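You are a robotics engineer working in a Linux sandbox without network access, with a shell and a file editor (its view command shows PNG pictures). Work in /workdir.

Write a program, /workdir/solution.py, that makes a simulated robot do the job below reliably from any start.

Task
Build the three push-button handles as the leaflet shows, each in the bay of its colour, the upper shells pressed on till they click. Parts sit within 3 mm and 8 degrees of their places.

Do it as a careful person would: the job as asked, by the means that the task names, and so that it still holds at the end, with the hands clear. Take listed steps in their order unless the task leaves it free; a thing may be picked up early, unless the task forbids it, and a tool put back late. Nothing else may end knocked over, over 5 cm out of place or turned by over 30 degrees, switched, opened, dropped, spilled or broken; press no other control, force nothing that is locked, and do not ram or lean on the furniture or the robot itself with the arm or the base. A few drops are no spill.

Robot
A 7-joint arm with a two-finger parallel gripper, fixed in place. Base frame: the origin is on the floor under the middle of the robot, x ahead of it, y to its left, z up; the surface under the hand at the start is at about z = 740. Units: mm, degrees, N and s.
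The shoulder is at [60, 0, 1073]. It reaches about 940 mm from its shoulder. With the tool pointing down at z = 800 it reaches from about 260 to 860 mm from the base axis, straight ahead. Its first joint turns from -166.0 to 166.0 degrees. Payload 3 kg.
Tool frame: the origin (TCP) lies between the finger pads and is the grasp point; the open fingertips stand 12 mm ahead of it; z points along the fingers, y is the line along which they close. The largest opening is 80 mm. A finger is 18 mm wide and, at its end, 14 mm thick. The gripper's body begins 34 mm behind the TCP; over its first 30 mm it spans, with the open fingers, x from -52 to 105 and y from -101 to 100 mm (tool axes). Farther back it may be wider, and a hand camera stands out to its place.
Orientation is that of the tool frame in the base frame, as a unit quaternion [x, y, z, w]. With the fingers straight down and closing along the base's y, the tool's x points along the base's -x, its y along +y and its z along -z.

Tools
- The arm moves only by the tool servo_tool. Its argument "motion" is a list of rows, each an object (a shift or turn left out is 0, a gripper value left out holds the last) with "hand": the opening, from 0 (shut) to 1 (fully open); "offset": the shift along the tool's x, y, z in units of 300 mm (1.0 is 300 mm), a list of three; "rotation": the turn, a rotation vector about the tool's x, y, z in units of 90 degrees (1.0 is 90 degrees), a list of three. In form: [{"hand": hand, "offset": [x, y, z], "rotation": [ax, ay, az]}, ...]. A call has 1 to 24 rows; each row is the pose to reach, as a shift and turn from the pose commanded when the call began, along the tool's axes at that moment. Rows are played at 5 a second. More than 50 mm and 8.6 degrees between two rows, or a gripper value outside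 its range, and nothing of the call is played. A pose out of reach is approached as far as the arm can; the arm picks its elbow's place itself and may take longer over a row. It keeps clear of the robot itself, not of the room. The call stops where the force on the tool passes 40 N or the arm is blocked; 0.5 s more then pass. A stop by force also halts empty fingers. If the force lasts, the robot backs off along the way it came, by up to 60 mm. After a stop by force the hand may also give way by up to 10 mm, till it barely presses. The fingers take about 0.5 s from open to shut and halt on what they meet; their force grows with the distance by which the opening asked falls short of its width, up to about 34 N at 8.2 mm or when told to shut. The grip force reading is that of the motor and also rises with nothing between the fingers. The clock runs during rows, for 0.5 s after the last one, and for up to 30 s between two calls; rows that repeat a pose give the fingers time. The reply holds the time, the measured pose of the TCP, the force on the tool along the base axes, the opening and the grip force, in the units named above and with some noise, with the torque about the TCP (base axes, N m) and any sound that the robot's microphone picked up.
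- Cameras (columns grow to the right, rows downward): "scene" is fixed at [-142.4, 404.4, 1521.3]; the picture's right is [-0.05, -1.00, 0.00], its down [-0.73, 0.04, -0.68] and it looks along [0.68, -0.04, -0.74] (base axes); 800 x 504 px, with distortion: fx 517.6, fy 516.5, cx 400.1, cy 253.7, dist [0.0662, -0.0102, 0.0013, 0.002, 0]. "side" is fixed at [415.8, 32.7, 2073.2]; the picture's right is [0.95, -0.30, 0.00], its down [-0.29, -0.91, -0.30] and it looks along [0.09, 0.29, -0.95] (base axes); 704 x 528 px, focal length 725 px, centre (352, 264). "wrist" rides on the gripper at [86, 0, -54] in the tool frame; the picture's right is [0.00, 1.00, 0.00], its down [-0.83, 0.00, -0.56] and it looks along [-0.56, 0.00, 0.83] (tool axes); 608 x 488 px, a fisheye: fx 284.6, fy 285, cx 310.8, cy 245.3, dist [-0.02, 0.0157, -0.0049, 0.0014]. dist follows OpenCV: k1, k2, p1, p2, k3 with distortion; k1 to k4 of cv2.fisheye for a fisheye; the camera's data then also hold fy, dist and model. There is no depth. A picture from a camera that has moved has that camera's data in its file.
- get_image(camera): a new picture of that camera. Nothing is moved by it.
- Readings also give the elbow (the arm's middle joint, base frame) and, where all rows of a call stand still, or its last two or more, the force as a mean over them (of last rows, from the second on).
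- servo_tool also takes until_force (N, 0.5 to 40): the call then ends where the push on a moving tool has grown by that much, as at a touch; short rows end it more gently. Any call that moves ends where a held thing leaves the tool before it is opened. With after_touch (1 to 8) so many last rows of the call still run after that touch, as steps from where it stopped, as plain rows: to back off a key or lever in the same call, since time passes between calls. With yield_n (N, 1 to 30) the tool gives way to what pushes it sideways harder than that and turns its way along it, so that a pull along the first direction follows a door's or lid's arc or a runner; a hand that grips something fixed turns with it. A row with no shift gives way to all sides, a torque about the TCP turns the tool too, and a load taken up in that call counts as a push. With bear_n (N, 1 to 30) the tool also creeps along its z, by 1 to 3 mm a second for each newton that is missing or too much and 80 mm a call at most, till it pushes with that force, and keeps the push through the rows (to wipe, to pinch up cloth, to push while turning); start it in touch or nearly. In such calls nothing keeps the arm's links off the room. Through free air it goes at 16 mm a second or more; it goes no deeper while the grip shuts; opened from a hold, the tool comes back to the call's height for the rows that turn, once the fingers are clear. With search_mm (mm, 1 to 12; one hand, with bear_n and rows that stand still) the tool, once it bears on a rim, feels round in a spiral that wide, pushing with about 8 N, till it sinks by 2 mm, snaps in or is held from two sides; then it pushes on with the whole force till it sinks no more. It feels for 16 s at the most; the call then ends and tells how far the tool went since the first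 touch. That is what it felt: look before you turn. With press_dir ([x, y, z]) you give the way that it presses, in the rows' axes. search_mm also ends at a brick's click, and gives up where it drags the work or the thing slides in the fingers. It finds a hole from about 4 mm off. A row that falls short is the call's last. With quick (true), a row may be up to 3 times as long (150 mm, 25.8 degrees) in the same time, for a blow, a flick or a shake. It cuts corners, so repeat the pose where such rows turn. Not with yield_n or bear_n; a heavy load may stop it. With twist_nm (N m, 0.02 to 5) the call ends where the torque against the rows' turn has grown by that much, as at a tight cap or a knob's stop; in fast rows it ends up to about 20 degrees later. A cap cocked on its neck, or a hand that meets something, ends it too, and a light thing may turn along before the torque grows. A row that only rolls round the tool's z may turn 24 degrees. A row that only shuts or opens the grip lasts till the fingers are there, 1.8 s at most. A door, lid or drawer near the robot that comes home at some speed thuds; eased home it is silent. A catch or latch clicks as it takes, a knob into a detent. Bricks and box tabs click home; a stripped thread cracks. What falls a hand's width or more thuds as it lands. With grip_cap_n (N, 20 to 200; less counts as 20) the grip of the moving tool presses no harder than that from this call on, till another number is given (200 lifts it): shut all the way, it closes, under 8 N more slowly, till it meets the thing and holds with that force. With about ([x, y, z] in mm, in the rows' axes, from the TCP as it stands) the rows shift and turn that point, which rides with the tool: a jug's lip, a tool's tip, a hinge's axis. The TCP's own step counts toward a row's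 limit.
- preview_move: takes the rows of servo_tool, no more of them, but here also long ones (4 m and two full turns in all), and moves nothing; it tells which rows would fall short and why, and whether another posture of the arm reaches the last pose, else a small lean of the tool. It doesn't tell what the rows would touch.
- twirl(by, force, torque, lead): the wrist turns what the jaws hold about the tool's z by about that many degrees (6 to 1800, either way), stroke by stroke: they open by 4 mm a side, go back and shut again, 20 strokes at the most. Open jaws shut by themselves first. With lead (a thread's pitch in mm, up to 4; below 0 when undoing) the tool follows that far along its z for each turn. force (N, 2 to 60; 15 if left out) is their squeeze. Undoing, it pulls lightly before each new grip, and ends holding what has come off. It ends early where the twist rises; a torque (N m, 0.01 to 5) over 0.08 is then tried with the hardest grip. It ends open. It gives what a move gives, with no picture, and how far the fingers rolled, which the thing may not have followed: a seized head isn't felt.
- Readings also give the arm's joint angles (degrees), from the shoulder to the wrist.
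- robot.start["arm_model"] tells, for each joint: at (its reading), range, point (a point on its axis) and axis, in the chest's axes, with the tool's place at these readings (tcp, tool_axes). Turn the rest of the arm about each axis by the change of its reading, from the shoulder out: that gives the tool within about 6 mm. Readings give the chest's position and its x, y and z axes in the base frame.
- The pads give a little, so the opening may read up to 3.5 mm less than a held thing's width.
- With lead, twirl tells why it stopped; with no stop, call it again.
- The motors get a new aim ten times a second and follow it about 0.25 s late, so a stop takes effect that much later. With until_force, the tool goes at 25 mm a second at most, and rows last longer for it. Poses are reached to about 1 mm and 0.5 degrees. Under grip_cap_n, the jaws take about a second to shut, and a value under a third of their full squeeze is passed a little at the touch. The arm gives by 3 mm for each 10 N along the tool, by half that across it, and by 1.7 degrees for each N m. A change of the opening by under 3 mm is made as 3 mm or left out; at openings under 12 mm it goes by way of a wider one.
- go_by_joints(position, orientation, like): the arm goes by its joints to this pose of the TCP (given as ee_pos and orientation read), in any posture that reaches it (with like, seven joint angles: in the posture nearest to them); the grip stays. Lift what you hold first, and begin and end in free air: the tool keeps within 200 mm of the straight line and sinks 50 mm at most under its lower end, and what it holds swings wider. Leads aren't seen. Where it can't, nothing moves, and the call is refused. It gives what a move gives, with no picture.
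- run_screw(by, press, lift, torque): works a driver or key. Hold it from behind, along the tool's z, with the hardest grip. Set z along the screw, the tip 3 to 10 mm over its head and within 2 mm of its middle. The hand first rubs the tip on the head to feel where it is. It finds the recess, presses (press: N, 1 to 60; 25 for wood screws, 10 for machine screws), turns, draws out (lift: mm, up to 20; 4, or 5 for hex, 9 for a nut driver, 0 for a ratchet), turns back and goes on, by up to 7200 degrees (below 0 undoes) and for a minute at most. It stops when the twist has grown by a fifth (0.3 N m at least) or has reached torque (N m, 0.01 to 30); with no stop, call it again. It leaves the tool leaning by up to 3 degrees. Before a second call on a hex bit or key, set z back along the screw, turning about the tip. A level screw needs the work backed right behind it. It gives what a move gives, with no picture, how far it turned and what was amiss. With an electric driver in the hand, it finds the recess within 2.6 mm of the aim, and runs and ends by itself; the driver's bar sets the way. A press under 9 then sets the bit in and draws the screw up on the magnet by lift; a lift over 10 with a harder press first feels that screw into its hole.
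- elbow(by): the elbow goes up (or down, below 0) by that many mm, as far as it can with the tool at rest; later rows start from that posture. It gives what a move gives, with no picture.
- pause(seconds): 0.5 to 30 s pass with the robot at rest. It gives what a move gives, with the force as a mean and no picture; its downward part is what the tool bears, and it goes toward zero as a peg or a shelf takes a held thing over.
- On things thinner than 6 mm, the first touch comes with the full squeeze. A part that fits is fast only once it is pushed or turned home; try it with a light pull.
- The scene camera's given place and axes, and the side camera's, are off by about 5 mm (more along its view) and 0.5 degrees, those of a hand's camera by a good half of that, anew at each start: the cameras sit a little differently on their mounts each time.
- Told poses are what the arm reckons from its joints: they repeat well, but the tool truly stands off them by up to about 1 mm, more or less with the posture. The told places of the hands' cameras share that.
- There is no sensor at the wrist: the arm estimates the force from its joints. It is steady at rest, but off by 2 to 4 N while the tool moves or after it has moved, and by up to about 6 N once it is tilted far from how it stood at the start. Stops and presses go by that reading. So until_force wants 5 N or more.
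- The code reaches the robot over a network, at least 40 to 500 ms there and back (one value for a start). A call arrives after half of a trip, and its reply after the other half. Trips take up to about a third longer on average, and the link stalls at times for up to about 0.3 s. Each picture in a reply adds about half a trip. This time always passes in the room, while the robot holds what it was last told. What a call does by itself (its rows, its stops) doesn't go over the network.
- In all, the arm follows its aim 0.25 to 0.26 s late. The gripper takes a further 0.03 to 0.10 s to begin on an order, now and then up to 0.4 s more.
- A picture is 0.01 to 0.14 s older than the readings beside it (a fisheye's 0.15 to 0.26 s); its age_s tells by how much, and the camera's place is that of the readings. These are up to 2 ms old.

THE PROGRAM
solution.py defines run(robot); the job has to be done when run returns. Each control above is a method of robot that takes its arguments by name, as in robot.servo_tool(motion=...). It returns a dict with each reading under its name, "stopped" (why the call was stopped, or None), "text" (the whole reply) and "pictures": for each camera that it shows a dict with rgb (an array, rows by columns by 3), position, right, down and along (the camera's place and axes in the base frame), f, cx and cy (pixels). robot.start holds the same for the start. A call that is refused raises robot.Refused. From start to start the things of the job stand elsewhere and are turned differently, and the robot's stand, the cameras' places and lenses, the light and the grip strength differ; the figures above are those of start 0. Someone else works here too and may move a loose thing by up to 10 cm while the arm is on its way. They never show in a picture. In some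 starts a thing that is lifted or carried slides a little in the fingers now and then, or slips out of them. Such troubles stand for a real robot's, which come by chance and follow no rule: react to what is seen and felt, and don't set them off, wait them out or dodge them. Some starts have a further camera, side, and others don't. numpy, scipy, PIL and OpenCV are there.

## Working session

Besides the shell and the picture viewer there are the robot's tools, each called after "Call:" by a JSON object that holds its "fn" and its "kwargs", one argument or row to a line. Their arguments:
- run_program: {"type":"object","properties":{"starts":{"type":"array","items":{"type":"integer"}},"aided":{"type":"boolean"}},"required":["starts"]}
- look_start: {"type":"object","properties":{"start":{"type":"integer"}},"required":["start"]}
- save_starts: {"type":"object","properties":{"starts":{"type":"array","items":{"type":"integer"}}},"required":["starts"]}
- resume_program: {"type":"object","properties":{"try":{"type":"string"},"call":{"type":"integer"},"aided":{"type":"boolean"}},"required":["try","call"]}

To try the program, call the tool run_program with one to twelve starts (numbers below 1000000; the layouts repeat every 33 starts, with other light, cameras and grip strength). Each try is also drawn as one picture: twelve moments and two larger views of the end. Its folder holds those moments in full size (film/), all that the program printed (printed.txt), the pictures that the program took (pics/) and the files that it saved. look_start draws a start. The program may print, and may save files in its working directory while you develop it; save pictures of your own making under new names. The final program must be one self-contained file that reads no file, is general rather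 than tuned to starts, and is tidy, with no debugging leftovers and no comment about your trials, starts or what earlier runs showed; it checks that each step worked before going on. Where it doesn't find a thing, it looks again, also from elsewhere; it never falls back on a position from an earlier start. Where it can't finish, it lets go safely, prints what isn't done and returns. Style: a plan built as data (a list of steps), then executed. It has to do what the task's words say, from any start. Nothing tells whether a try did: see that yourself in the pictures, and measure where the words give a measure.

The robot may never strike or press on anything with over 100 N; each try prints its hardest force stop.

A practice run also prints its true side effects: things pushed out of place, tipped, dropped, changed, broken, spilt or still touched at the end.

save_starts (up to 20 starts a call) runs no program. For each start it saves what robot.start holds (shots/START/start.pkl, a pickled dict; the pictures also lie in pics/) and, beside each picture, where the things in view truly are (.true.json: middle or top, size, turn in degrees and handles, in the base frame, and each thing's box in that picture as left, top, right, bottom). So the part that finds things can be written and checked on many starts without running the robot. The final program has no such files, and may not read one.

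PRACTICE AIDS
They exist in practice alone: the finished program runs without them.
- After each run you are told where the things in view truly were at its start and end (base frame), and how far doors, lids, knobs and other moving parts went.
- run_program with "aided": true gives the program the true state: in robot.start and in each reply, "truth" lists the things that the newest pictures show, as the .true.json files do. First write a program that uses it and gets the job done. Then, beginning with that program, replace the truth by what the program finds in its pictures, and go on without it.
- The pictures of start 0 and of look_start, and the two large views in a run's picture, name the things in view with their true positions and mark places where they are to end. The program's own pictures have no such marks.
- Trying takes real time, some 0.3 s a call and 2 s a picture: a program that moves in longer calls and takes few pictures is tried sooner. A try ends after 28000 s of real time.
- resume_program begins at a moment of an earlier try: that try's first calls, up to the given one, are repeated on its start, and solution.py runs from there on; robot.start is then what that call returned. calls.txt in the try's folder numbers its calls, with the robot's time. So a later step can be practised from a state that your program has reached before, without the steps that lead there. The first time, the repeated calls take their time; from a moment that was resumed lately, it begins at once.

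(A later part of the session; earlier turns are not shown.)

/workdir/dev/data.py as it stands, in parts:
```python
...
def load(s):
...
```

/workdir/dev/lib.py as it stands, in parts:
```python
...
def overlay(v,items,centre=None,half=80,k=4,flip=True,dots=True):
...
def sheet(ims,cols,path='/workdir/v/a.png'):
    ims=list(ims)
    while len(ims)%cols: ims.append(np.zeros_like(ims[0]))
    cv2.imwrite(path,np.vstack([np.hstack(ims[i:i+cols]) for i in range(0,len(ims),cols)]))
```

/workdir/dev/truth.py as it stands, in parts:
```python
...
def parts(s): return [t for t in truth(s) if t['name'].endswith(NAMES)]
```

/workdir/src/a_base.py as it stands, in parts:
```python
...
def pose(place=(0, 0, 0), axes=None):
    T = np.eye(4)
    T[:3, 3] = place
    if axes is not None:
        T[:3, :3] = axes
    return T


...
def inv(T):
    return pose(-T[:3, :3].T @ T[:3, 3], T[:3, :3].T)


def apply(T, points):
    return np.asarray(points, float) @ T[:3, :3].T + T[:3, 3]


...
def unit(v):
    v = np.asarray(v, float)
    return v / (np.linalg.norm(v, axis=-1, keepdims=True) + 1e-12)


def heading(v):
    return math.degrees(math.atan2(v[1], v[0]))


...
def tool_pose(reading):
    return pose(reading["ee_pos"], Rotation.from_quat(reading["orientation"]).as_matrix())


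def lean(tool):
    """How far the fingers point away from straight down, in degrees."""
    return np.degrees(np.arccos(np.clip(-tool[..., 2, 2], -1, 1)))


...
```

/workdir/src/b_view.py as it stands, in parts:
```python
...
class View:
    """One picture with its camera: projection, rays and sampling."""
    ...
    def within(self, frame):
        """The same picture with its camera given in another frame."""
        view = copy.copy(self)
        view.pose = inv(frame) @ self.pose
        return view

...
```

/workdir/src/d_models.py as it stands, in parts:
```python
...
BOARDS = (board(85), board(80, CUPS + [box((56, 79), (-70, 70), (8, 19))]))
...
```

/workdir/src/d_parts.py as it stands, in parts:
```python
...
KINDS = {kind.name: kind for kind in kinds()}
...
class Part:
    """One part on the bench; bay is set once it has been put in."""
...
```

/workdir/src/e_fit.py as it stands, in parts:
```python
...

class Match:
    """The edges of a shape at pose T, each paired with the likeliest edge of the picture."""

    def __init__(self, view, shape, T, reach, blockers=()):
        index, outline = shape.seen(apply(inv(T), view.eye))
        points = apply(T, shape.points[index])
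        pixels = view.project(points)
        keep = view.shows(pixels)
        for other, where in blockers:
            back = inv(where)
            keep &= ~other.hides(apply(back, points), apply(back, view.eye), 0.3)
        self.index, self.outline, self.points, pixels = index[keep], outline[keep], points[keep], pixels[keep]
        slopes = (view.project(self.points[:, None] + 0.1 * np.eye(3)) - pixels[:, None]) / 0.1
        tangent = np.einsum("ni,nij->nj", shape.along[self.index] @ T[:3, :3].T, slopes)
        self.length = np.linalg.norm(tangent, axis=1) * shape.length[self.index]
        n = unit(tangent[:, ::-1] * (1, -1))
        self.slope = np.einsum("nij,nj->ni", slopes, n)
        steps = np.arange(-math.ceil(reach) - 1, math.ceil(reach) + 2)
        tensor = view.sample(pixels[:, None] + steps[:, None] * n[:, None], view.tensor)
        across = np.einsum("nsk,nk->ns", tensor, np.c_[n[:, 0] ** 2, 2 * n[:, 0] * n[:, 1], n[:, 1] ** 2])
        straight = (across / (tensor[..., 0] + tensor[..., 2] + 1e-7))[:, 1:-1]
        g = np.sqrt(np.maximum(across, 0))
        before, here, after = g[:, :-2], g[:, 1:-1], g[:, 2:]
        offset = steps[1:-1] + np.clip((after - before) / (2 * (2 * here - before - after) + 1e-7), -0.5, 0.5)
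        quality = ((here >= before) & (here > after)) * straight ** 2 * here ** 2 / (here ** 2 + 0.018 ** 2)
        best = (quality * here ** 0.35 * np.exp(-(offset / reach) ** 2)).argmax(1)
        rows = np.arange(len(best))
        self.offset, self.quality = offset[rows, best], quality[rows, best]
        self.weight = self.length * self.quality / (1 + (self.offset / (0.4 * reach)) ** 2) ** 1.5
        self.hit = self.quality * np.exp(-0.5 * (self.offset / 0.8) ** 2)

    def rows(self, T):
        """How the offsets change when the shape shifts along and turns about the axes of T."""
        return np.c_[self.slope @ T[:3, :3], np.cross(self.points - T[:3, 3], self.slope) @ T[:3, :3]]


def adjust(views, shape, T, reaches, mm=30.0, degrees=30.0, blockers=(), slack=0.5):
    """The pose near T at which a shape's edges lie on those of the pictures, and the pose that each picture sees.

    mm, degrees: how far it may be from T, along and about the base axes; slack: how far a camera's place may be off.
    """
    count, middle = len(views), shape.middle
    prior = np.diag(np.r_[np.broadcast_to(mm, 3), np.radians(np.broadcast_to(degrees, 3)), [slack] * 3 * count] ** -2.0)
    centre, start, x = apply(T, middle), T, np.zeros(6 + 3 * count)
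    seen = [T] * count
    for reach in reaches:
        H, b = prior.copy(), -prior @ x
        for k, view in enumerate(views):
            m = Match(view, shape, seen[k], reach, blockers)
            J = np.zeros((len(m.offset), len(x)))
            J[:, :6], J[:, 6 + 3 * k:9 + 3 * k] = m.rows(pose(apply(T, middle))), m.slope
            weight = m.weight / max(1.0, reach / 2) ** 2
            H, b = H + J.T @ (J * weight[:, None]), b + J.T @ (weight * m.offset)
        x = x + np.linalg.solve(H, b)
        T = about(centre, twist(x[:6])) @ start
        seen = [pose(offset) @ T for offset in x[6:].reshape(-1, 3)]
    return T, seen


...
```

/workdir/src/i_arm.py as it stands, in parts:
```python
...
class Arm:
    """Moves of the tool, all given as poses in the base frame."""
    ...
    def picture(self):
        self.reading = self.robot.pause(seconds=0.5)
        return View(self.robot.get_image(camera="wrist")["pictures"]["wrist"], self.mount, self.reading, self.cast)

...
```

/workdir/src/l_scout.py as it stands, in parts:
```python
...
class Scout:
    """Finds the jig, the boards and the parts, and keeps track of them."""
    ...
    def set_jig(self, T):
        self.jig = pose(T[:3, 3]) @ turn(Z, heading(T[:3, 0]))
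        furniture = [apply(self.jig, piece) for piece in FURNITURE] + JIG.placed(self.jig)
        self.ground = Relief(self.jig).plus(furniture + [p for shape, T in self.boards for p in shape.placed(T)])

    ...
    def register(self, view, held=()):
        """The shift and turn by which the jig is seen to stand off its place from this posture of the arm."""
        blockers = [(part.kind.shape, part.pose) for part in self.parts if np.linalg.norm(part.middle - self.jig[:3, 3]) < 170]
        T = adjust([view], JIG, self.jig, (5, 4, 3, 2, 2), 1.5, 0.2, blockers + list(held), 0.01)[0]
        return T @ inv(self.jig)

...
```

```bash
cd /workdir && awk -F'[][]' '$2>60' runs/011_start0/trace.txt | grep -v "POOR\|choose_grasp\|take gap\|let_go" | awk -F'[][]' '$2>66' | sed 's/ views \[.*\]//; s/; the commanded pose is now the measured one//; s/servo_tool stop: //; s/ (0.[0-9]s)//' | cut -c1-170 | head -170
```

```text
[74] identify CLEAR None socket mid [801.  366.3 745. ] r 793 e 0.71/0.63 p 0.67 b 0  yaw -58.8 tilt 5.9
[74] search known 15 missing [] (45.4s)
[74] ===== feel the height of the jig t=146
[78] register [-0.84  0.23  0.25] yaw -0.01
[80]     stopped in row 7: the force on the tool changed by as much as was asked; the commanded pose now lies on the row's line, as far along as the tool got ["stopped in
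[81] feel_height -0.35
[81] ===== clear the jig t=160
[88] identify CLEAR None button mid [498.2 477.9 755.9] r 383 e 0.81/0.74 p 0.44 b 0  yaw -148.2 tilt 0.0
[96]     stopped in row 5: the force on the tool changed by as much as was asked; the commanded pose now lies on the row's line, as far along as the tool got ["stopped in
[105] identify CLEAR None socket mid [473.  580.4 750.2] r 457 e 0.53/0.55 p 0.62 b 0  yaw -4.6 tilt 14.6
[111] identify CLEAR None socket mid [472.8 580.9 750.6] r 814 e 0.57/0.58 p 0.70 b 0  yaw -5.7 tilt 18.5
[117] identify CLEAR None socket mid [472.9 580.9 751.1] r 834 e 0.65/0.63 p 0.67 b 0  yaw -4.8 tilt 18.9
[127]     stopped in row 5: the force on the tool changed by as much as was asked; the commanded pose now lies on the row's line, as far along as the tool got ["stopped i
[129] ===== fit the lower in the red bay t=246
[138] identify CLEAR red lower mid [454.3 349.9 746. ] r 3595 e 0.78/0.67 p 0.97 b 0  yaw -94.3 tilt 0.0
[146] see_hold moved [-0.61 -0.05  0.23] rot [ 0.25 -0.06 -0.56] agree 0.58 gap 33.0
[146] register [ 0.97 -0.35  0.31] yaw 0.00
[156] register [ 1.22 -0.32  0.38] yaw -0.04
[156] register [0.49 0.81 0.16] yaw 0.06
[156] measure lower red off [ 0.21  0.54 -0.58] yaw -0.1 tilt 0.6 agree [0.7]
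[156] ===== fit the lower in the yellow bay t=287
[163] identify CLEAR yellow lower mid [349.  383.6 746.3] r 3121 e 0.84/0.75 p 0.79 b 0  yaw -132.3 tilt 0.0
[171] see_hold moved [-0.09 -0.    0.35] rot [ 0.04 -0.07 -0.62] agree 0.67 gap 33.0
[171] register [-0.4   0.03 -0.12] yaw 0.01
[181] register [-0.37 -0.02 -0.02] yaw 0.02
[181] register [ 0.54 -1.01 -0.14] yaw 0.06
[181] measure lower yellow off [-0.08  0.02 -0.49] yaw -0.1 tilt 0.4 agree [0.73]
[181] ===== fit the lower in the teal bay t=328
[188] identify CLEAR teal lower mid [264.1 641.4 754.5] r 3049 e 0.81/0.68 p 0.80 b 0  yaw -151.4 tilt 0.0
[196]     None [] [308.9, 383.4, 762.9] F [-0.7, 0.2, 2.0] gap 33.0
[205] identify CLEAR teal lower mid [322.5 389.6 746.2] r 2817 e 0.65/0.40 p 0.81 b 0  yaw -150.7 tilt 0.0
[215] see_hold moved [-0.63 -0.54  0.3 ] rot [ 0.36 -0.16 -0.63] agree 0.60 gap 33.0
[215] register [-0.3   0.23  0.14] yaw 0.16
[225] register [-0.47  0.08 -0.05] yaw 0.14
[225] register [-1.51  1.29 -0.43] yaw -0.05
[225] measure lower teal off [ 0.31 -0.29 -0.3 ] yaw 0.0 tilt 0.1 agree [0.69]
[225] ===== fit the socket in the red bay t=401
[232] identify CLEAR None socket mid [629.  172.8 744.8] r 669 e 0.62/0.63 p 0.79 b 0  yaw 95.7 tilt 5.9
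[242] see_hold moved [ 1.22 -0.36 -0.34] rot [ 0.1   1.91 -0.36] agree 0.51 gap 10.9
[242] register [1.17 0.01 0.19] yaw 0.05
[252] register [ 0.95 -0.26  0.32] yaw 0.06
[252] register [0.44 1.05 0.02] yaw 0.02
[252] measure socket red off [-0.47  0.73 -1.2 ] yaw 1.3 tilt 1.0 agree [0.64]
[252] ===== fit the socket in the yellow bay t=452
[259] identify CLEAR None socket mid [ 97.7 460.7 745.1] r 708 e 0.69/0.62 p 0.80 b 0  yaw 1.4 tilt 5.9
[267] see_hold moved [ 0.17 -0.31 -0.23] rot [-0.13  1.38 -0.15] agree 0.50 gap 10.9
[267] register [-0.15  0.18 -0.14] yaw 0.02
[277] register [ 0.06  0.28 -0.04] yaw 0.02
[277] register [-0.3   1.38 -0.79] yaw 0.03
[277] measure socket yellow off [-0.1  -0.57 -1.04] yaw -1.8 tilt 1.2 agree [0.64]
[277] ===== fit the socket in the teal bay t=493
[284] identify CLEAR None socket mid [799.8 365.5 744.6] r 736 e 0.76/0.69 p 0.66 b 0  yaw -58.5 tilt 5.9
[292]     stopped in row 5: the force on the tool changed by as much as was asked; the commanded pose now lies on the row's line, as far along as the tool got ["stopped i
[301] identify CLEAR None socket mid [580.6 137.9 744.9] r 749 e 0.64/0.55 p 0.81 b 0  yaw -30.0 tilt 5.9
[308]     go_by_joints stop: the held thing left the tool [] [480.9, 329.2, 794.5] F [-0.9, 1.2, 0.9] gap 0.0
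[322] identify CLEAR None socket mid [483.  317.5 744.7] r 428 e 0.62/0.60 p 0.61 b 0  yaw -7.0 tilt 5.9
[322] search known 15 missing [] (1.2s)
[322] lose socket at [480.9 329.2 750. ] (1.7s)
[322] STUCK the part slipped out of the fingers
[322] ===== fit the socket in the teal bay t=570
[329] identify CLEAR None socket mid [482.9 316.4 744.9] r 698 e 0.62/0.53 p 0.86 b 0  yaw -6.7 tilt 5.9
[339] see_hold moved [ 0.18 -0.03 -0.75] rot [ 0.1  -2.1  -0.13] agree 0.44 gap 10.9
[339] register [-1.36  0.69  0.26] yaw 0.08
[349] register [-1.49  0.62  0.16] yaw 0.04
[349] register [-0.58 -0.62  0.18] yaw 0.11
[349] measure socket teal off [ 1.51 -0.67 -0.95] yaw -0.9 tilt 2.9 agree [0.61]
[349] ===== fit the catch in the red bay t=613
[356] identify CLEAR None catch mid [633.5 503.8 749.5] r 652 e 0.74/0.67 p 0.81 b 210  yaw 142.5 tilt 0.0
[364] see_hold moved [0.59 0.38 0.74] rot [-0.06  0.87 -0.3 ] agree 0.64 gap 15.1
[364] register [ 0.9  -0.03  0.07] yaw -0.00
[374] register [ 0.97 -0.12  0.08] yaw 0.02
[374] register [ 1.52 -1.18 -0.27] yaw -0.03
[374] measure catch red off [0.62 0.72 1.89] yaw 0.2 tilt 1.1 agree [0.47]
[374] ===== fit the catch in the yellow bay t=656
[381] identify CLEAR None catch mid [548.4 577.  749.7] r 725 e 0.79/0.81 p 0.94 b 80  yaw -176.0 tilt 0.0
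[391] see_hold moved [-0.37 -0.37  0.36] rot [ 0.41  0.9  -0.4 ] agree 0.77 gap 15.1
[391] register [ 0.49 -0.32 -0.05] yaw 0.12
[401] register [ 0.47 -0.31 -0.26] yaw 0.16
[401] register [-0.29  1.02 -0.18] yaw 0.09
[401] measure catch yellow off [-0.21 -0.2   1.38] yaw 0.0 tilt 0.4 agree [0.63]
[401] ===== fit the catch in the teal bay t=702
[412] identify CLEAR None catch mid [780.6 218.  749.8] r 745 e 0.79/0.76 p 0.94 b 132  yaw -162.3 tilt 0.0
[416] identify CLEAR None catch mid [780.6 217.9 749.4] r 1118 e 0.80/0.76 p 0.96 b 212  yaw -162.2 tilt 0.0
[424]     None [] [573.5, 139.7, 765.7] F [0.1, -0.4, 4.8] gap 15.1
[433] identify CLEAR None catch mid [581.5 137.3 749.8] r 668 e 0.76/0.77 p 0.87 b 70  yaw -120.1 tilt 0.0
[443] see_hold moved [ 0.69 -0.02  0.13] rot [-0.45  0.62  0.13] agree 0.75 gap 15.1
[443] register [-0.17 -0.28 -0.12] yaw 0.14
[446]     stopped in row 6: the force on the tool changed by as much as was asked; the commanded pose now lies on the row's line, as far along as the tool got ["stopped i
[453] register [-0.43 -0.29 -0.18] yaw 0.11
[453] register [-1.19  0.86 -0.19] yaw 0.03
[453] measure catch teal off [-0.91 -0.93  0.8 ] yaw -2.1 tilt 4.8 agree [0.29]
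[453] ===== fit the button in the red bay t=796
[460] identify CLEAR None button mid [568.2 248.4 749. ] r 325 e 0.63/0.53 p 0.55 b 0  yaw -16.7 tilt 0.0
[470] see_hold moved [ 0.09  0.22 -0.13] rot [-0.03  0.8  -0.  ] agree 0.67 gap 12.9
[470] register [ 0.78 -0.22  0.25] yaw 0.02
[480] register [ 1.12 -0.16 -0.02] yaw 0.06
[480] register [ 1.59 -1.48 -0.36] yaw -0.01
[480] measure button red off [ 0.63 -0.03  0.44] yaw -1.4 tilt 1.0 agree [0.57]
[480] ===== fit the button in the yellow bay t=844
[487] identify CLEAR None button mid [697.3 489.3 748.1] r 255 e 0.58/0.44 p 0.50 b 0  yaw 109.4 tilt 0.0
[495] see_hold moved [ 0.31  0.18 -0.02] rot [0.02 0.6  0.  ] agree 0.65 gap 12.9
[495] register [-0.15  0.03  0.12] yaw 0.04
[505] register [0.07 0.03 0.04] yaw 0.04
[505] register [ 0.82 -1.35 -0.3 ] yaw 0.09
[505] measure button yellow off [-0.3  -0.95  0.34] yaw -1.6 tilt 0.5 agree [0.6]
[505] ===== fit the button in the teal bay t=884
[512] identify CLEAR None button mid [482.9 229.4 748.9] r 466 e 0.72/0.59 p 0.79 b 0  yaw 104.4 tilt 0.0
[520] see_hold moved [-0.01  0.32  0.02] rot [ 0.06  0.86 -0.02] agree 0.65 gap 12.9
[520] register [-0.92 -0.01  0.11] yaw 0.12
[523]     stopped in row 5: the force on the tool changed by as much as was asked; the commanded pose now lies on the row's line, as far along as the tool got ["stopped i
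[530] register [-0.9  -0.04 -0.12] yaw 0.03
[530] register [-0.5  -1.19 -0.13] yaw 0.10
[530] measure button teal off [-0.99 -1.53  1.13] yaw -0.9 tilt 3.5 agree [0.2]
[530] ===== fit the upper shell in the red bay t=924
[537] identify CLEAR red upper mid [384.7 630.7 756.4] r 2827 e 0.77/0.72 p 1.05 b 0  yaw -46.5 tilt 0.0
[547] see_hold moved [-0.86 -0.02 -0.43] rot [ 1.59  0.06 -0.49] agree 0.72 gap 33.0
[547] register [ 1.31 -0.28  0.47] yaw -0.02
[550]     stopped in row 12: the force on the tool changed by as much as was asked; the commanded pose now lies on the row's line, as far along as the tool got ["stopped 
[557] register [ 1.43 -0.5   0.18] yaw -0.05
[557] register [0.8  0.8  0.19] yaw 0.04
[557] measure upper red off [ 0.17  0.18 -0.35] yaw 0.0 tilt 2.1 agree [0.7]
[557] ===== press the red handle shut t=966
[561]     None ['heard: snap'] [455.3, 509.0, 788.9] F [-8.3, -5.5, 22.4] gap 0.0
[562] ===== fit the upper shell in the yellow bay t=976
[569] identify CLEAR yellow upper mid [215.6 477.  748.1] r 2769 e 0.87/0.87 p 0.97 b 0  yaw -40.5 tilt 0.0
[577] see_hold moved [ 0.64 -0.23  0.36] rot [-0.01  0.95  0.43] agree 0.17 gap 32.8
[577] register [ 0.31 -0.34 -0.27] yaw 0.09
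[580]     stopped in row 11: the force on the tool changed by as much as was asked; the commanded pose now lies on the row's line, as far along as the tool got ["stopped 
[587] register [ 0.34 -0.13 -0.26] yaw 0.07
[587] register [-0.36  1.14 -0.2 ] yaw 0.07
[587] measure upper yellow off [ 0.1  -0.37  1.23] yaw 0.3 tilt 2.1 agree [0.65]
[587] ===== press the yellow handle shut t=1014
[591]     None ['heard: snap'] [500.7, 465.4, 789.1] F [-4.0, -4.0, 21.9] gap 0.0
[592] ===== fit the upper shell in the teal bay t=1024
[599] identify CLEAR teal upper mid [518.9 651.8 751.5] r 2515 e 0.85/0.78 p 0.96 b 0  yaw -136.6 tilt 20.5
[609]     stopped in row 5: the force on the tool changed by as much as was asked; the commanded pose now lies on the row's line, as far along as the tool got ["stopped i
[618] identify CLEAR teal upper mid [342.3 390.4 748.1] r 2514 e 0.82/0.76 p 0.93 b 0  yaw -149.5 tilt 0.0
[626] see_hold moved [-0.38  0.27  0.9 ] rot [ 0.04 -1.09 -0.44] agree 0.68 gap 32.8
[626] register [-1.12  0.2   0.14] yaw 0.02
[629]     stopped in row 10: the force on the tool changed by as much as was asked; the commanded pose now lies on the row's line, as far along as the tool got ["stopped 
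[636] register [-1.23  0.14  0.18] yaw 0.05
[636] register [-0.58 -1.07  0.11] yaw 0.12
[636] measure upper teal off [-1.17 -0.92  1.82] yaw 0.7 tilt 6.5 agree [0.4]
[636] ===== press the teal handle shut t=1095
[639]     stopped in row 4: the force on the tool changed by as much as was asked; the commanded pose now lies on the row's line, as far along as the tool got ["stopped i
[640]     stopped in row 14: the force on the tool passed its limit at 40 N (the readings are from after the stop) ['stops so far: 1, the hardest at 40 N', 'stopped in ro
[641]     None ['stops so far: 1, the hardest at 40 N'] [544.7, 421.3, 817.8] F [0.6, -0.3, -0.8] gap 0.0
[641] ===== take the hand away t=1106
[642]     None ['stops so far: 1, the hardest at 40 N'] [545.2, 421.2, 908.0] F [-0.4, -0.4, 0.3] gap 0.0
[643]     None ['stops so far: 1, the hardest at 40 N'] [545.3, 421.3, 908.0] F [-0.4, -0.4, 0.4] gap 80.1
[643] end t=1110 cpu 145
```

View /workdir/runs/011_start0/film.png

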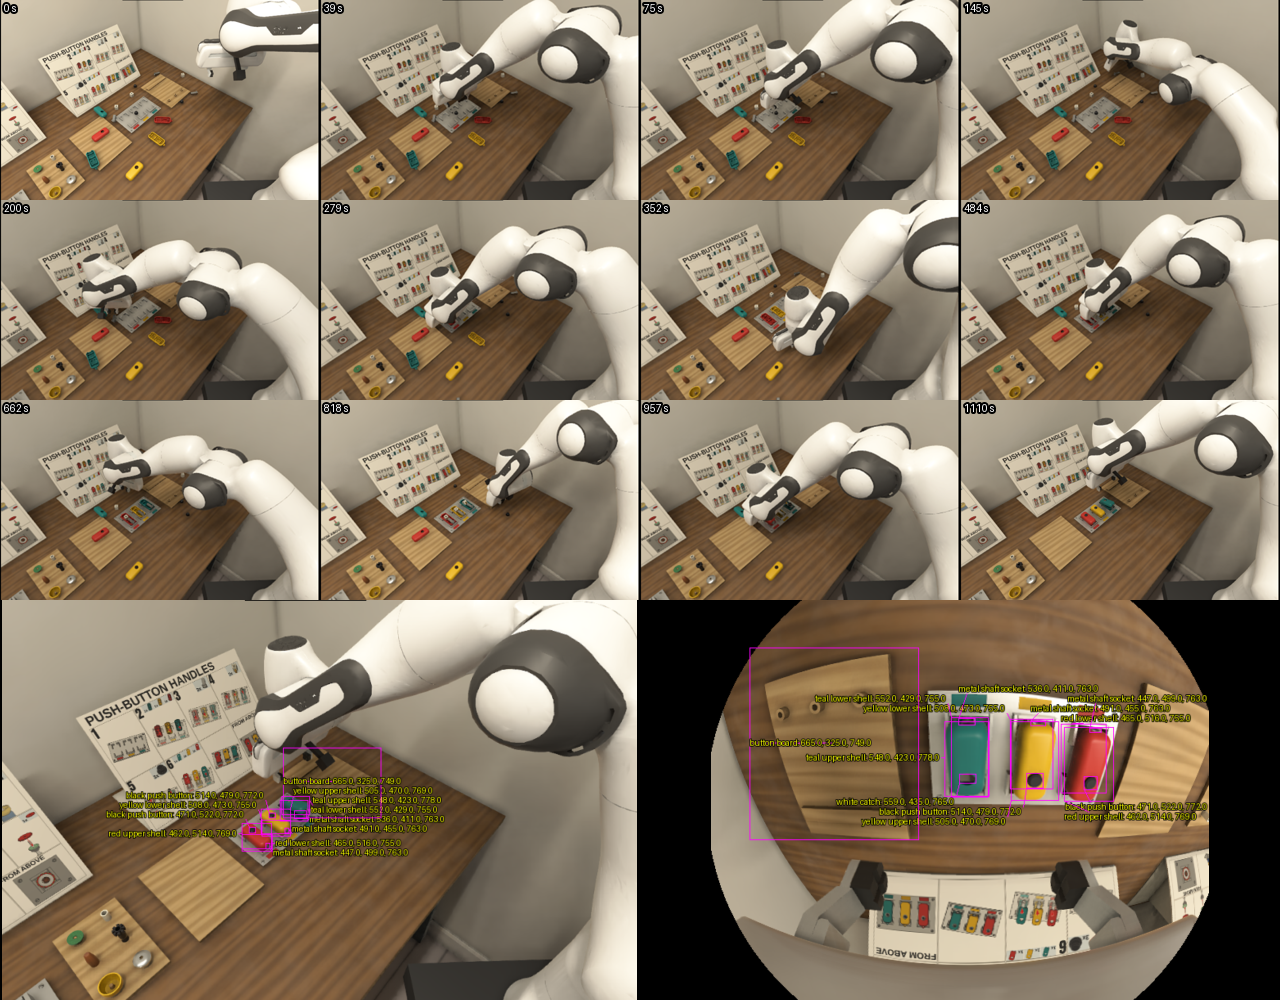

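```bash
cd /workdir && cat > dev/rp.py <<'E'
from lib import *
class Run:
    def __init__(s,name):
        s.dir=sorted(glob.glob(f'/workdir/runs/{name}*'))[-1] if '_' in str(name) else sorted(glob.glob(f'/workdir/runs/*_start{name}'))[-1]
        s.start,log,s.ev=pickle.load(open(s.dir+'/trace.pkl','rb')); s.log=[None]+[l for l in log if not isinstance(l[2],str)]
        s.pics=sorted(glob.glob(s.dir+'/pics/*_wrist.png'),key=lambda f:int(f.split('/')[-1].split('_')[0]))[1:]
        s.calls=[i for i,l in enumerate(s.log) if l and l[0]=='get_image' and l[1]['camera']=='wrist']
        s.number=int(s.dir.split('start')[1])
    def view(s,call,e):
        p=dict(s.log[call][2]['pictures']['wrist']); p['rgb']=cv2.imread(s.pics[s.calls.index(call)])[:,:,::-1].copy()
        v=View(p,e['mount'],s.log[call-1][2],e['cast']); v.call=call; return v
    def events(s,kind,call=None): return [e for e in s.ev if e['event']==kind and (call is None or e['call']==call)]
    def scout(s,e):
        class R: start=s.start
        arm=Arm(R); arm.mount=e['mount']; arm.cast=e['cast']; arm.reading=[l[2] for l in s.log[1:e['call']+1] if 'ee_pos' in l[2]][-1]
        sc=Scout(arm); sc.boards=[(BOARDS[k],T) for k,T in e['boards']]; sc.set_jig(e['jig'])
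        for k,c,T,b in e['parts']:
            p=Part(KINDS[k],c,T); p.bay=b; sc.parts.append(p)
        return sc
def nearest(sc,name,T): return min((p for p in sc.parts if p.kind.name==name),key=lambda p:np.linalg.norm(p.pose[:3,3]-T[:3,3]))
E
cat > dev/t14.py <<'E'
from rp import *
r=Run('011_start0'); ims=[]
for c in (349,374,401,453):
    e=r.events('measure',c)[0]; sc=r.scout(e); k=KINDS[e['part'][0]]
    for call in e['views']:
        v=r.view(call,e); v=v.within(sc.register(v))
        ims.append(overlay(v,[(k.shape,e['found'][0])],half=60,k=3.2))
sheet(ims,4)
E
cd dev && python3 t14.py
```

```text
(no output)
```

View /workdir/v/a.png

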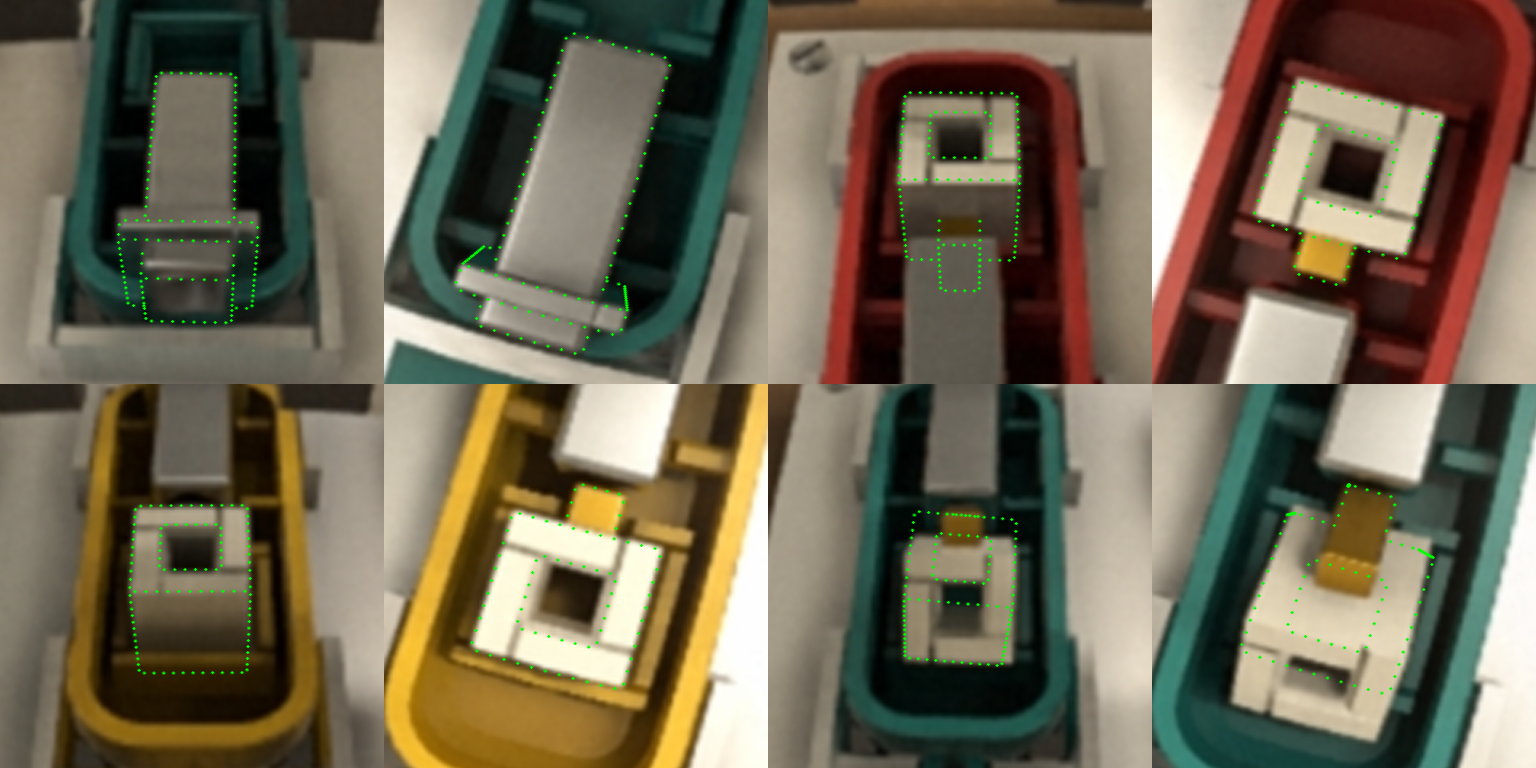

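```bash
cd /workdir && cat > dev/t15.py <<'E'
from rp import *
r=Run('011_start0'); ims=[]
for c in (232,259,284,329):
    e=r.events('identify',c)[0]; k=KINDS[e['found'][0]]
    for call in e['views'][:2]:
        v=r.view(call,e)
        ims.append(overlay(v,[(k.shape,e['found'][1])],half=52,k=3.7))
sheet(ims,4)
E
cd dev && python3 t15.py
```

```text
(no output)
```

View /workdir/v/a.png

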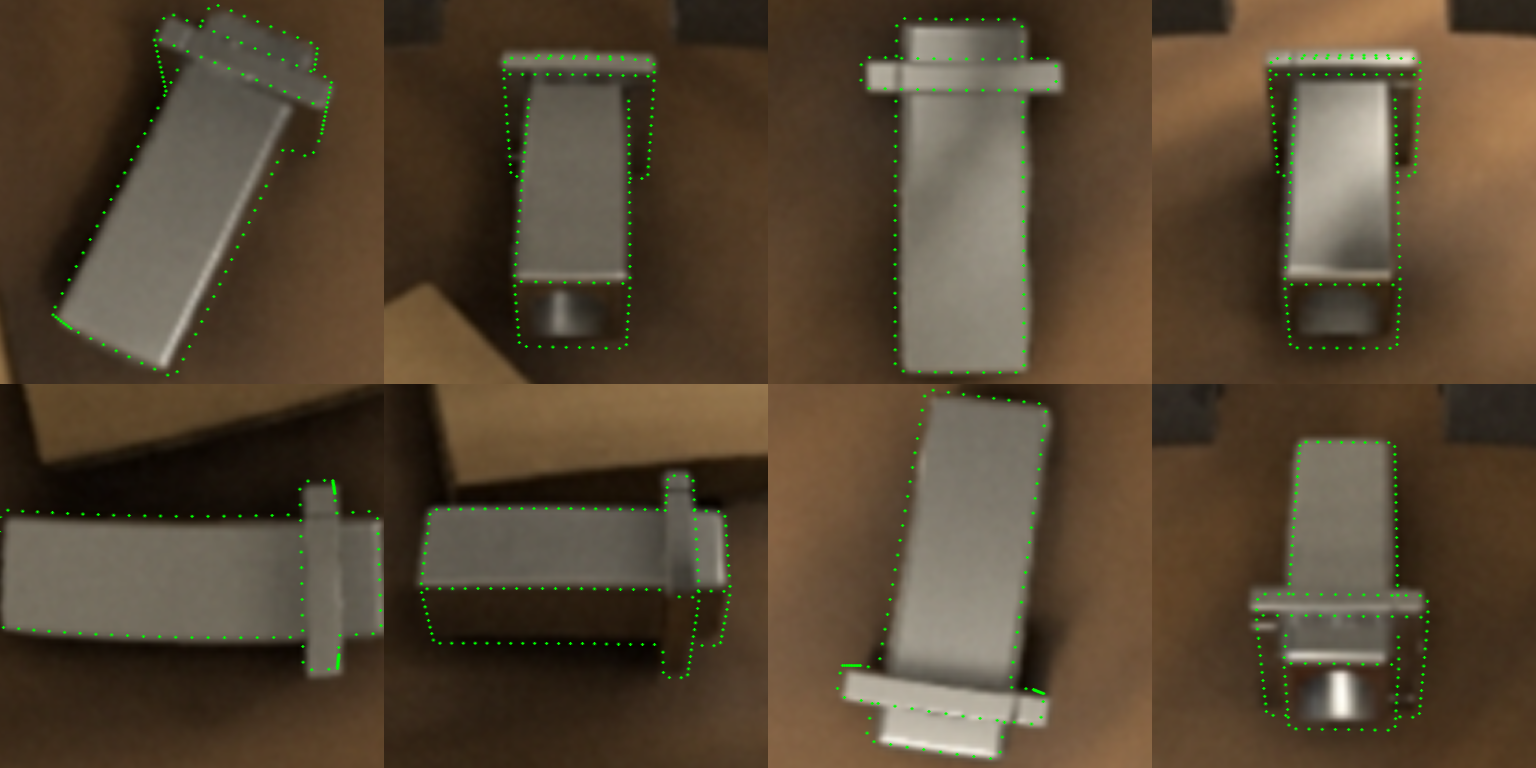

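```bash
cd /workdir && python3 - <<'E'
def sub(p,a,b):
    s=open(p).read(); assert a in s,(p,a); open(p,'w').write(s.replace(a,b))
sub('src/e_fit.py','''        self.slope = np.einsum("nij,nj->ni", slopes, n)
''','''        self.slope = np.einsum("nij,nj->ni", slopes, n)
        self.outward = np.sum(self.slope * (unit(shape.left + shape.right)[self.index] @ T[:3, :3].T), 1)
''')
sub('src/e_fit.py','''    prior = np.diag(np.r_[np.broadcast_to(mm, 3), np.radians(np.broadcast_to(degrees, 3)), [slack] * 3 * count] ** -2.0)
    centre, start, x = apply(T, middle), T, np.zeros(6 + 3 * count)
''','''    spreads = np.r_[np.broadcast_to(mm, 3), np.radians(np.broadcast_to(degrees, 3)), [slack] * 3 * count, SWELL]
    prior, centre, start, x = np.diag(spreads ** -2.0), apply(T, middle), T, np.zeros(len(spreads))
''')
sub('src/e_fit.py','''            J[:, :6], J[:, 6 + 3 * k:9 + 3 * k] = m.rows(pose(apply(T, middle))), m.slope
''','''            J[:, :6], J[:, 6 + 3 * k:9 + 3 * k], J[:, -1] = m.rows(pose(apply(T, middle))), m.slope, m.outward
''')
sub('src/e_fit.py','b + J.T @ (weight * m.offset)\n        x = x','b + J.T @ (weight * (m.offset - x[-1] * m.outward))\n        x = x')
sub('src/e_fit.py','for offset in x[6:].reshape(-1, 3)]\n','for offset in x[6:-1].reshape(-1, 3)]\n    global LAST; LAST = x[-1]\n')
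sub('src/e_fit.py','class Match:','SWELL = 0.2  # by how much bevels and glare may make a thing look thicker or thinner\n\n\nclass Match:')
E
cat > dev/t16.py <<'E'
from rp import *
import lib
r=Run('011_start0')
for e in r.events('identify'):
    if e['call']<=74 or len(e['kinds'])>1: continue
    k=KINDS[e['found'][0]]; V=[r.view(c,e) for c in e['views']]; out=[]
    for sw,slack in ((0.001,0.5),(0.2,0.5),(0.2,0.25),(1,0.25)):
        lib.SWELL=sw
        T=e['found'][1]
        for _ in range(2): T=adjust(V,k.shape,T,(5,4,3,2,2),3,(0.01,0.01,10),slack=slack)[0]
        out.append('%5.2f (%5.2f)'%(apply(inv(e['jig'])@T,k.shape.corners)[:,2].min()+8,lib.LAST))
    print(e['call'],'%-7s'%k.name,*out)
E
cd dev && python3 t16.py
```

```text
88 button   7.16 ( 0.00)  6.89 ( 0.03)  7.21 ( 0.00)  7.21 ( 0.00)
105 socket  -0.78 (-0.00) -0.17 (-0.04) -0.13 (-0.04) -0.07 (-0.06)
111 socket  -1.80 (-0.00) -0.73 (-0.11) -0.18 (-0.12) -0.15 (-0.12)
117 socket  -1.50 (-0.00) -0.68 (-0.10) -0.22 (-0.13) -0.20 (-0.13)
138 lower   -0.24 ( 0.00) -0.45 ( 0.06) -0.43 ( 0.06) -0.44 ( 0.06)
163 lower    0.01 ( 0.00) -0.24 ( 0.08) -0.25 ( 0.08) -0.25 ( 0.08)
188 lower    8.26 (-0.00)  8.32 (-0.02)  8.34 (-0.02)  8.34 (-0.02)
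205 lower   -0.05 (-0.00) -0.01 (-0.00) -0.04 (-0.00) -0.04 (-0.00)
232 socket  -1.94 (-0.00) -1.50 (-0.02) -1.41 (-0.03) -1.36 (-0.03)
259 socket  -2.76 (-0.00) -0.16 (-0.14)  0.06 (-0.16)  0.13 (-0.16)
284 socket  -2.01 (-0.00) -1.59 (-0.05) -1.41 (-0.06) -1.39 (-0.06)
301 socket  -1.70 (-0.00) -1.64 (-0.00) -1.52 (-0.01) -1.51 (-0.01)
329 socket  -1.66 (-0.00) -1.15 (-0.04) -1.06 (-0.05) -1.03 (-0.06)
356 catch    1.25 ( 0.00)  0.54 ( 0.08)  0.09 ( 0.13)  0.02 ( 0.14)
381 catch    1.45 ( 0.00)  1.24 ( 0.02)  0.84 ( 0.06)  0.82 ( 0.06)
412 catch    1.50 (-0.00)  1.73 (-0.02)  1.56 (-0.01)  1.56 (-0.01)
416 catch    1.12 ( 0.00)  1.11 ( 0.00)  0.95 ( 0.02)  0.94 ( 0.02)
433 catch    1.60 ( 0.00)  0.81 ( 0.08)  0.47 ( 0.11)  0.43 ( 0.11)
460 button   0.21 ( 0.00)  0.06 ( 0.01)  0.24 ( 0.01)  0.23 ( 0.01)
487 button  -0.68 ( 0.00) -0.95 ( 0.03) -1.04 ( 0.02) -1.06 ( 0.02)
512 button   0.15 ( 0.00)  0.10 ( 0.00)  0.11 ( 0.01)  0.11 ( 0.01)
537 upper    8.68 ( 0.00)  8.53 ( 0.03)  8.64 ( 0.02)  8.64 ( 0.02)
569 upper    0.36 ( 0.00)  0.19 ( 0.04)  0.23 ( 0.03)  0.23 ( 0.03)
599 upper   -0.43 (-0.00) -0.32 (-0.02) -0.32 (-0.02) -0.32 (-0.02)
618 upper    0.35 (-0.00)  0.41 (-0.01)  0.37 (-0.00)  0.37 (-0.00)
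```

```bash
cd /workdir && cat > dev/t17.py <<'E'
from rp import *
r=Run(sys.argv[1]); J=r.ev[-1]['jig']
for c in range(int(sys.argv[2]),int(sys.argv[3])+1):
    n,k,o=r.log[c]
    if 'ee_pos' in o: T=inv(J)@tool_pose(o); print(c,n,len(k.get('motion',[])),T[:3,3],'yaw %.1f lean %.1f'%(heading(T[:3,0]),lean(T)),'F',J[:3,:3].T@o['wrist_force'],'M',J[:3,:3].T@o['moment'],o['finger_gap'],(o['stopped'] or '')[:40])
E
cd dev; python3 t17.py 011_start0 441 448;python3 t17.py 011_start0 389 396; python3 t17.py 011_start0 547 562; grep -h "choose_grasp\|let_go" ../runs/011_start0/trace.txt | sed -n '1,200p' | awk -F'[][]' '$2>128' | grep -v "direct False" | cut -c1-130 | uniq -w 12 | head -50
```

```text
441 servo_tool 1 [ 12.78 -62.99  58.95] yaw -0.0 lean 0.0 F [-0.56  0.15  0.4 ] M [ 0.18 -0.21  0.12] 15.1 
442 pause 0 [ 12.64 -62.99  58.85] yaw -0.0 lean 0.0 F [-0.35  0.22  0.6 ] M [ 0.18 -0.2   0.12] 15.1 
444 servo_tool 2 [ 11.59 -62.34  51.35] yaw 0.3 lean 0.6 F [0.  0.  0.2] M [ 0.41 -0.12  0.04] 15.1 
445 servo_tool 1 [ 11.79 -62.97  48.55] yaw 0.5 lean 0.9 F [-0.63  0.5  -0.6 ] M [ 0.2   0.04 -0.02] 15.1 
446 servo_tool 11 [ 13.84 -62.93  45.75] yaw 0.5 lean 0.5 F [2.76 0.17 2.3 ] M [0.32 0.03 0.13] 15.1 stopped in row 6: the force on the tool 
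447 servo_tool 3 [ 11.23 -62.97  45.05] yaw 0.5 lean 1.3 F [-0.22 -0.35 -0.3 ] M [ 0.13 -0.02  0.07] 21.3 
448 servo_tool 3 [ 11.3  -62.76  80.65] yaw 0.5 lean 1.3 F [-0.7   0.72 -0.3 ] M [ 0.11 -0.23  0.05] 21.3 
389 servo_tool 1 [11.98 -0.32 59.55] yaw 0.1 lean 0.2 F [0.28 0.14 0.9 ] M [ 0.26 -0.15  0.1 ] 15.1 
390 pause 0 [11.84 -0.18 59.45] yaw 0.1 lean 0.3 F [0.36 0.35 0.8 ] M [ 0.25 -0.13  0.09] 15.1 
392 servo_tool 2 [13.11 -0.9  51.15] yaw -0.3 lean 1.0 F [-0.14  0.43  0.4 ] M [ 0.15 -0.16  0.16] 15.1 
393 servo_tool 1 [13.48  0.58 49.45] yaw -0.3 lean 1.1 F [0.64 0.06 0.3 ] M [ 0.4  -0.01  0.14] 15.1 
394 servo_tool 11 [13.25 -0.76 30.65] yaw -0.2 lean 1.4 F [1.23 2.03 4.2 ] M [ 0.1  -0.13  0.14] 15.1 
395 servo_tool 3 [12.89 -0.83 27.85] yaw -0.6 lean 1.3 F [0.07 0.21 1.7 ] M [ 0.34 -0.03  0.09] 21.8 
396 servo_tool 3 [12.33 -0.96 63.85] yaw -0.6 lean 1.3 F [-0.28  0.29  0.  ] M [ 0.13  0.03 -0.01] 21.8 
548 servo_tool 2 [ 3.54 62.31 53.05] yaw -0.9 lean 2.1 F [0.28 0.14 0.2 ] M [0.25 0.   0.19] 33.0 
549 servo_tool 1 [ 2.85 63.03 51.25] yaw -0.4 lean 2.1 F [ 0.34 -0.64  0.  ] M [0.23 0.   0.07] 33.0 
550 servo_tool 13 [ 3.7  63.16 35.35] yaw -0.4 lean 2.0 F [-0.29 -0.28  0.  ] M [ 0.26 -0.18  0.07] 33.0 stopped in row 12: the force on the tool
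551 servo_tool 3 [ 3.48 62.95 35.45] yaw -0.4 lean 1.7 F [-0.44 -0.84 -0.2 ] M [0.32 0.02 0.04] 40.0 
552 servo_tool 3 [ 2.98 62.18 71.35] yaw -0.4 lean 1.8 F [-0.64 -0.49 -1.  ] M [ 0.28 -0.05  0.02] 40.0 
553 pause 0 [ 3.12 62.32 71.35] yaw -0.4 lean 1.7 F [-0.5  -0.35 -0.8 ] M [ 0.28 -0.02  0.04] 40.0 
555 go_by_joints 0 [-82.96  41.28  77.25] yaw 14.1 lean 0.0 F [ 0.42 -0.29 -0.6 ] M [0.28 0.09 0.22] 40.0 
556 pause 0 [-83.17  41.35  77.25] yaw 14.2 lean 0.1 F [-0.14 -0.14 -0.5 ] M [ 0.27 -0.15  0.07] 40.0 
558 go_by_joints 0 [-6.43 62.24 60.55] yaw -0.2 lean 0.2 F [-0.28  0.15  1.1 ] M [ 0.15 -0.22  0.07] 40.0 
559 servo_tool 2 [-6.71 62.25 60.55] yaw -0.1 lean 0.3 F [-0.07  0.35  1.2 ] M [ 0.14 -0.34  0.06] 0.0 
560 servo_tool 4 [-6.98 63.24 47.55] yaw -0.2 lean 0.3 F [-0.42  0.15  0.5 ] M [ 0.18 -0.13  0.1 ] 0.0 
561 servo_tool 11 [-6.42 62.95 42.15] yaw -0.2 lean 0.2 F [-9.73  2.12 22.4 ] M [0.25 0.29 0.2 ] 0.0 
562 servo_tool 3 [-7.28 61.69 60.75] yaw -0.0 lean 0.1 F [-0.64 -0.06 -1.5 ] M [ 0.28 -0.13  0.15] 0.0 
[129] choose_grasp lower direct True firm True w 34 open 44 lean 0 roll 0 yaw -94 tip [-0.    0.    4.25] (0.6s)
[138] choose_grasp lower direct True firm True w 34 open 44 lean 0 roll -0 yaw -94 tip [-0.    0.    4.25] (0.6s)
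[150] let_go lower at [ 1.16 62.13 -1.36] yaw -0.1 tilt 0.4 F [-0.2, 0.9, 0.2] (0.0s)
[156] choose_grasp lower direct True firm True w 34 open 44 lean 0 roll -0 yaw 48 tip [0.   0.   4.25] (0.6s)
[163] choose_grasp lower direct True firm True w 34 open 44 lean 0 roll 0 yaw 48 tip [0.   0.   4.25] (0.4s)
[175] let_go lower at [-0.09  0.04 -1.04] yaw -0.2 tilt 0.2 F [-1.2, 0.7, 0.6] (0.0s)
[197] let_go lower at [-181.9    72.63   -6.17] yaw 164.2 tilt 12.0 F [-0.3, 0.9, -0.1] (0.0s)
[198] choose_grasp lower direct True firm True w 34 open 44 lean 0 roll -0 yaw -150 tip [-0.    0.    4.25] (0.6s)
[205] choose_grasp lower direct True firm True w 34 open 44 lean 0 roll 0 yaw -151 tip [-0.    0.    4.25] (0.6s)
[219] let_go lower at [ -0.16 -62.22  -1.37] yaw 0.1 tilt 0.4 F [-0.3, 0.5, 0.6] (0.0s)
[225] choose_grasp socket direct True firm True w 12 open 22 lean 6 roll 0 yaw 96 tip [1. 0. 1.] (0.4s)
[232] choose_grasp socket direct True firm True w 12 open 22 lean 6 roll -0 yaw 96 tip [1. 0. 1.] (0.4s)
[246] let_go socket at [-19.38  62.99  14.3 ] yaw 0.1 tilt 0.3 F [0.1, 0.0, 3.4] (0.0s)
[252] choose_grasp socket direct True firm True w 12 open 22 lean 6 roll -0 yaw 0 tip [ 1.  0. -1.] (1.0s)
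[259] choose_grasp socket direct True firm True w 12 open 22 lean 6 roll 0 yaw 1 tip [1. 0. 1.] (0.8s)
[271] let_go socket at [-21.07  -0.18  14.22] yaw 0.1 tilt 0.2 F [-1.4, -0.3, 4.1] (0.0s)
[293] let_go socket at [-185.46 -284.61    0.33] yaw -75.9 tilt 90.0 F [0.0, 0.8, 0.0] (0.0s)
[294] choose_grasp socket direct True firm True w 12 open 22 lean 6 roll -0 yaw 150 tip [ 1.  0. -1.] (0.9s)
[301] choose_grasp socket direct True firm True w 12 open 22 lean 6 roll -0 yaw 150 tip [1. 0. 1.] (0.7s)
[308] let_go socket at [-118.16  -79.52   35.15] yaw -45.4 tilt 3.6 F [-0.9, 1.2, 0.9] (0.0s)
[322] choose_grasp socket direct True firm True w 12 open 22 lean 6 roll 0 yaw 173 tip [1. 0. 1.] (0.8s)
[329] choose_grasp socket direct True firm True w 12 open 22 lean 6 roll 0 yaw 173 tip [1. 0. 1.] (0.8s)
[343] let_go socket at [-21.5  -62.14  15.7 ] yaw -0.2 tilt 0.2 F [-0.6, 0.8, 0.7] (0.0s)
[349] choose_grasp catch direct True firm True w 16 open 26 lean 0 roll -0 yaw -37 tip [-0.   0.  13.5] (0.7s)
[356] choose_grasp catch direct True firm True w 16 open 26 lean 0 roll -0 yaw -37 tip [-0.   0.  13.5] (0.8s)
[368] let_go catch at [12.83 62.7   3.75] yaw -0.3 tilt 0.2 F [-0.3, 0.5, 0.2] (0.0s)
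[374] choose_grasp catch direct True firm True w 16 open 26 lean 0 roll 0 yaw -176 tip [ 0.  -0.  13.5] (0.7s)
[381] choose_grasp catch direct True firm True w 16 open 26 lean 0 roll -0 yaw -176 tip [ 0.  -0.  13.5] (0.8s)
[395] let_go catch at [12.33 -0.67  1.04] yaw -0.2 tilt 0.3 F [-0.1, 0.2, 1.7] (0.0s)
[425] let_go catch at [-187.34 -285.51   -6.52] yaw -166.1 tilt 0.3 F [0.0, 0.7, 0.3] (0.0s)
[426] choose_grasp catch direct True firm True w 16 open 26 lean 0 roll 0 yaw -120 tip [ 0.  -0.  13.5] (0.8s)
[433] choose_grasp catch direct True firm True w 16 open 26 lean 0 roll 0 yaw -120 tip [ 0.  -0.  13.5] (0.8s)
[447] let_go catch at [ 11.45 -62.8   18.49] yaw 0.4 tilt 0.5 F [0.1, -0.4, -0.3] (0.0s)
[453] choose_grasp button direct True firm True w 14 open 24 lean 0 roll 0 yaw 40 tip [ 0.   0.  11.5] (2.1s)
[460] choose_grasp button direct True firm True w 14 open 24 lean 0 roll 0 yaw 43 tip [ 0.   0.  11.5] (2.3s)
[474] let_go button at [13.06 61.83 12.43] yaw -0.3 tilt 0.4 F [1.1, 0.9, 1.2] (0.0s)
[480] choose_grasp button direct True firm True w 14 open 24 lean 0 roll -0 yaw -132 tip [-6.   0.  11.5] (1.6s)
[487] choose_grasp button direct True firm True w 14 open 24 lean 0 roll 0 yaw -146 tip [-6.   0.  11.5] (1.7s)
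[499] let_go button at [11.47 -0.22 11.58] yaw 0.3 tilt 0.1 F [-0.8, 1.1, 0.5] (0.0s)
[505] choose_grasp button direct True firm True w 14 open 24 lean 0 roll -0 yaw -120 tip [ 0.   0.  11.5] (2.2s)
[512] choose_grasp button direct True firm True w 14 open 24 lean 0 roll 0 yaw -121 tip [ 0.   0.  11.5] (2.2s)
[524] let_go button at [ 11.39 -62.78  24.03] yaw -0.0 tilt 0.1 F [0.1, -0.5, -0.3] (0.0s)
[530] choose_grasp upper direct True firm True w 34 open 44 lean 0 roll 0 yaw -46 tip [-0.    0.    0.75] (0.2s)
[537] choose_grasp upper direct True firm True w 34 open 44 lean 0 roll -0 yaw -47 tip [-0.    0.    0.75] (0.2s)
[551] let_go upper at [ 1.85 62.79 22.99] yaw 0.1 tilt 0.2 F [0.3, -0.9, -0.2] (0.0s)
[562] choose_grasp upper direct True firm True w 34 open 44 lean 0 roll 0 yaw -40 tip [-0.    0.    0.75] (0.2s)
[569] choose_grasp upper direct True firm True w 34 open 44 lean 0 roll -0 yaw -40 tip [-0.    0.    0.75] (0.2s)
[581] let_go upper at [ 0.27 -0.14 20.99] yaw -0.2 tilt 0.2 F [0.2, -0.1, 0.2] (0.0s)
[610] let_go upper at [-169.74   61.9    -2.28] yaw 166.5 tilt 12.0 F [0.8, -0.6, 0.3] (0.0s)
[611] choose_grasp upper direct True firm True w 34 open 44 lean 0 roll -0 yaw 32 tip [0.   0.   0.75] (0.2s)
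```

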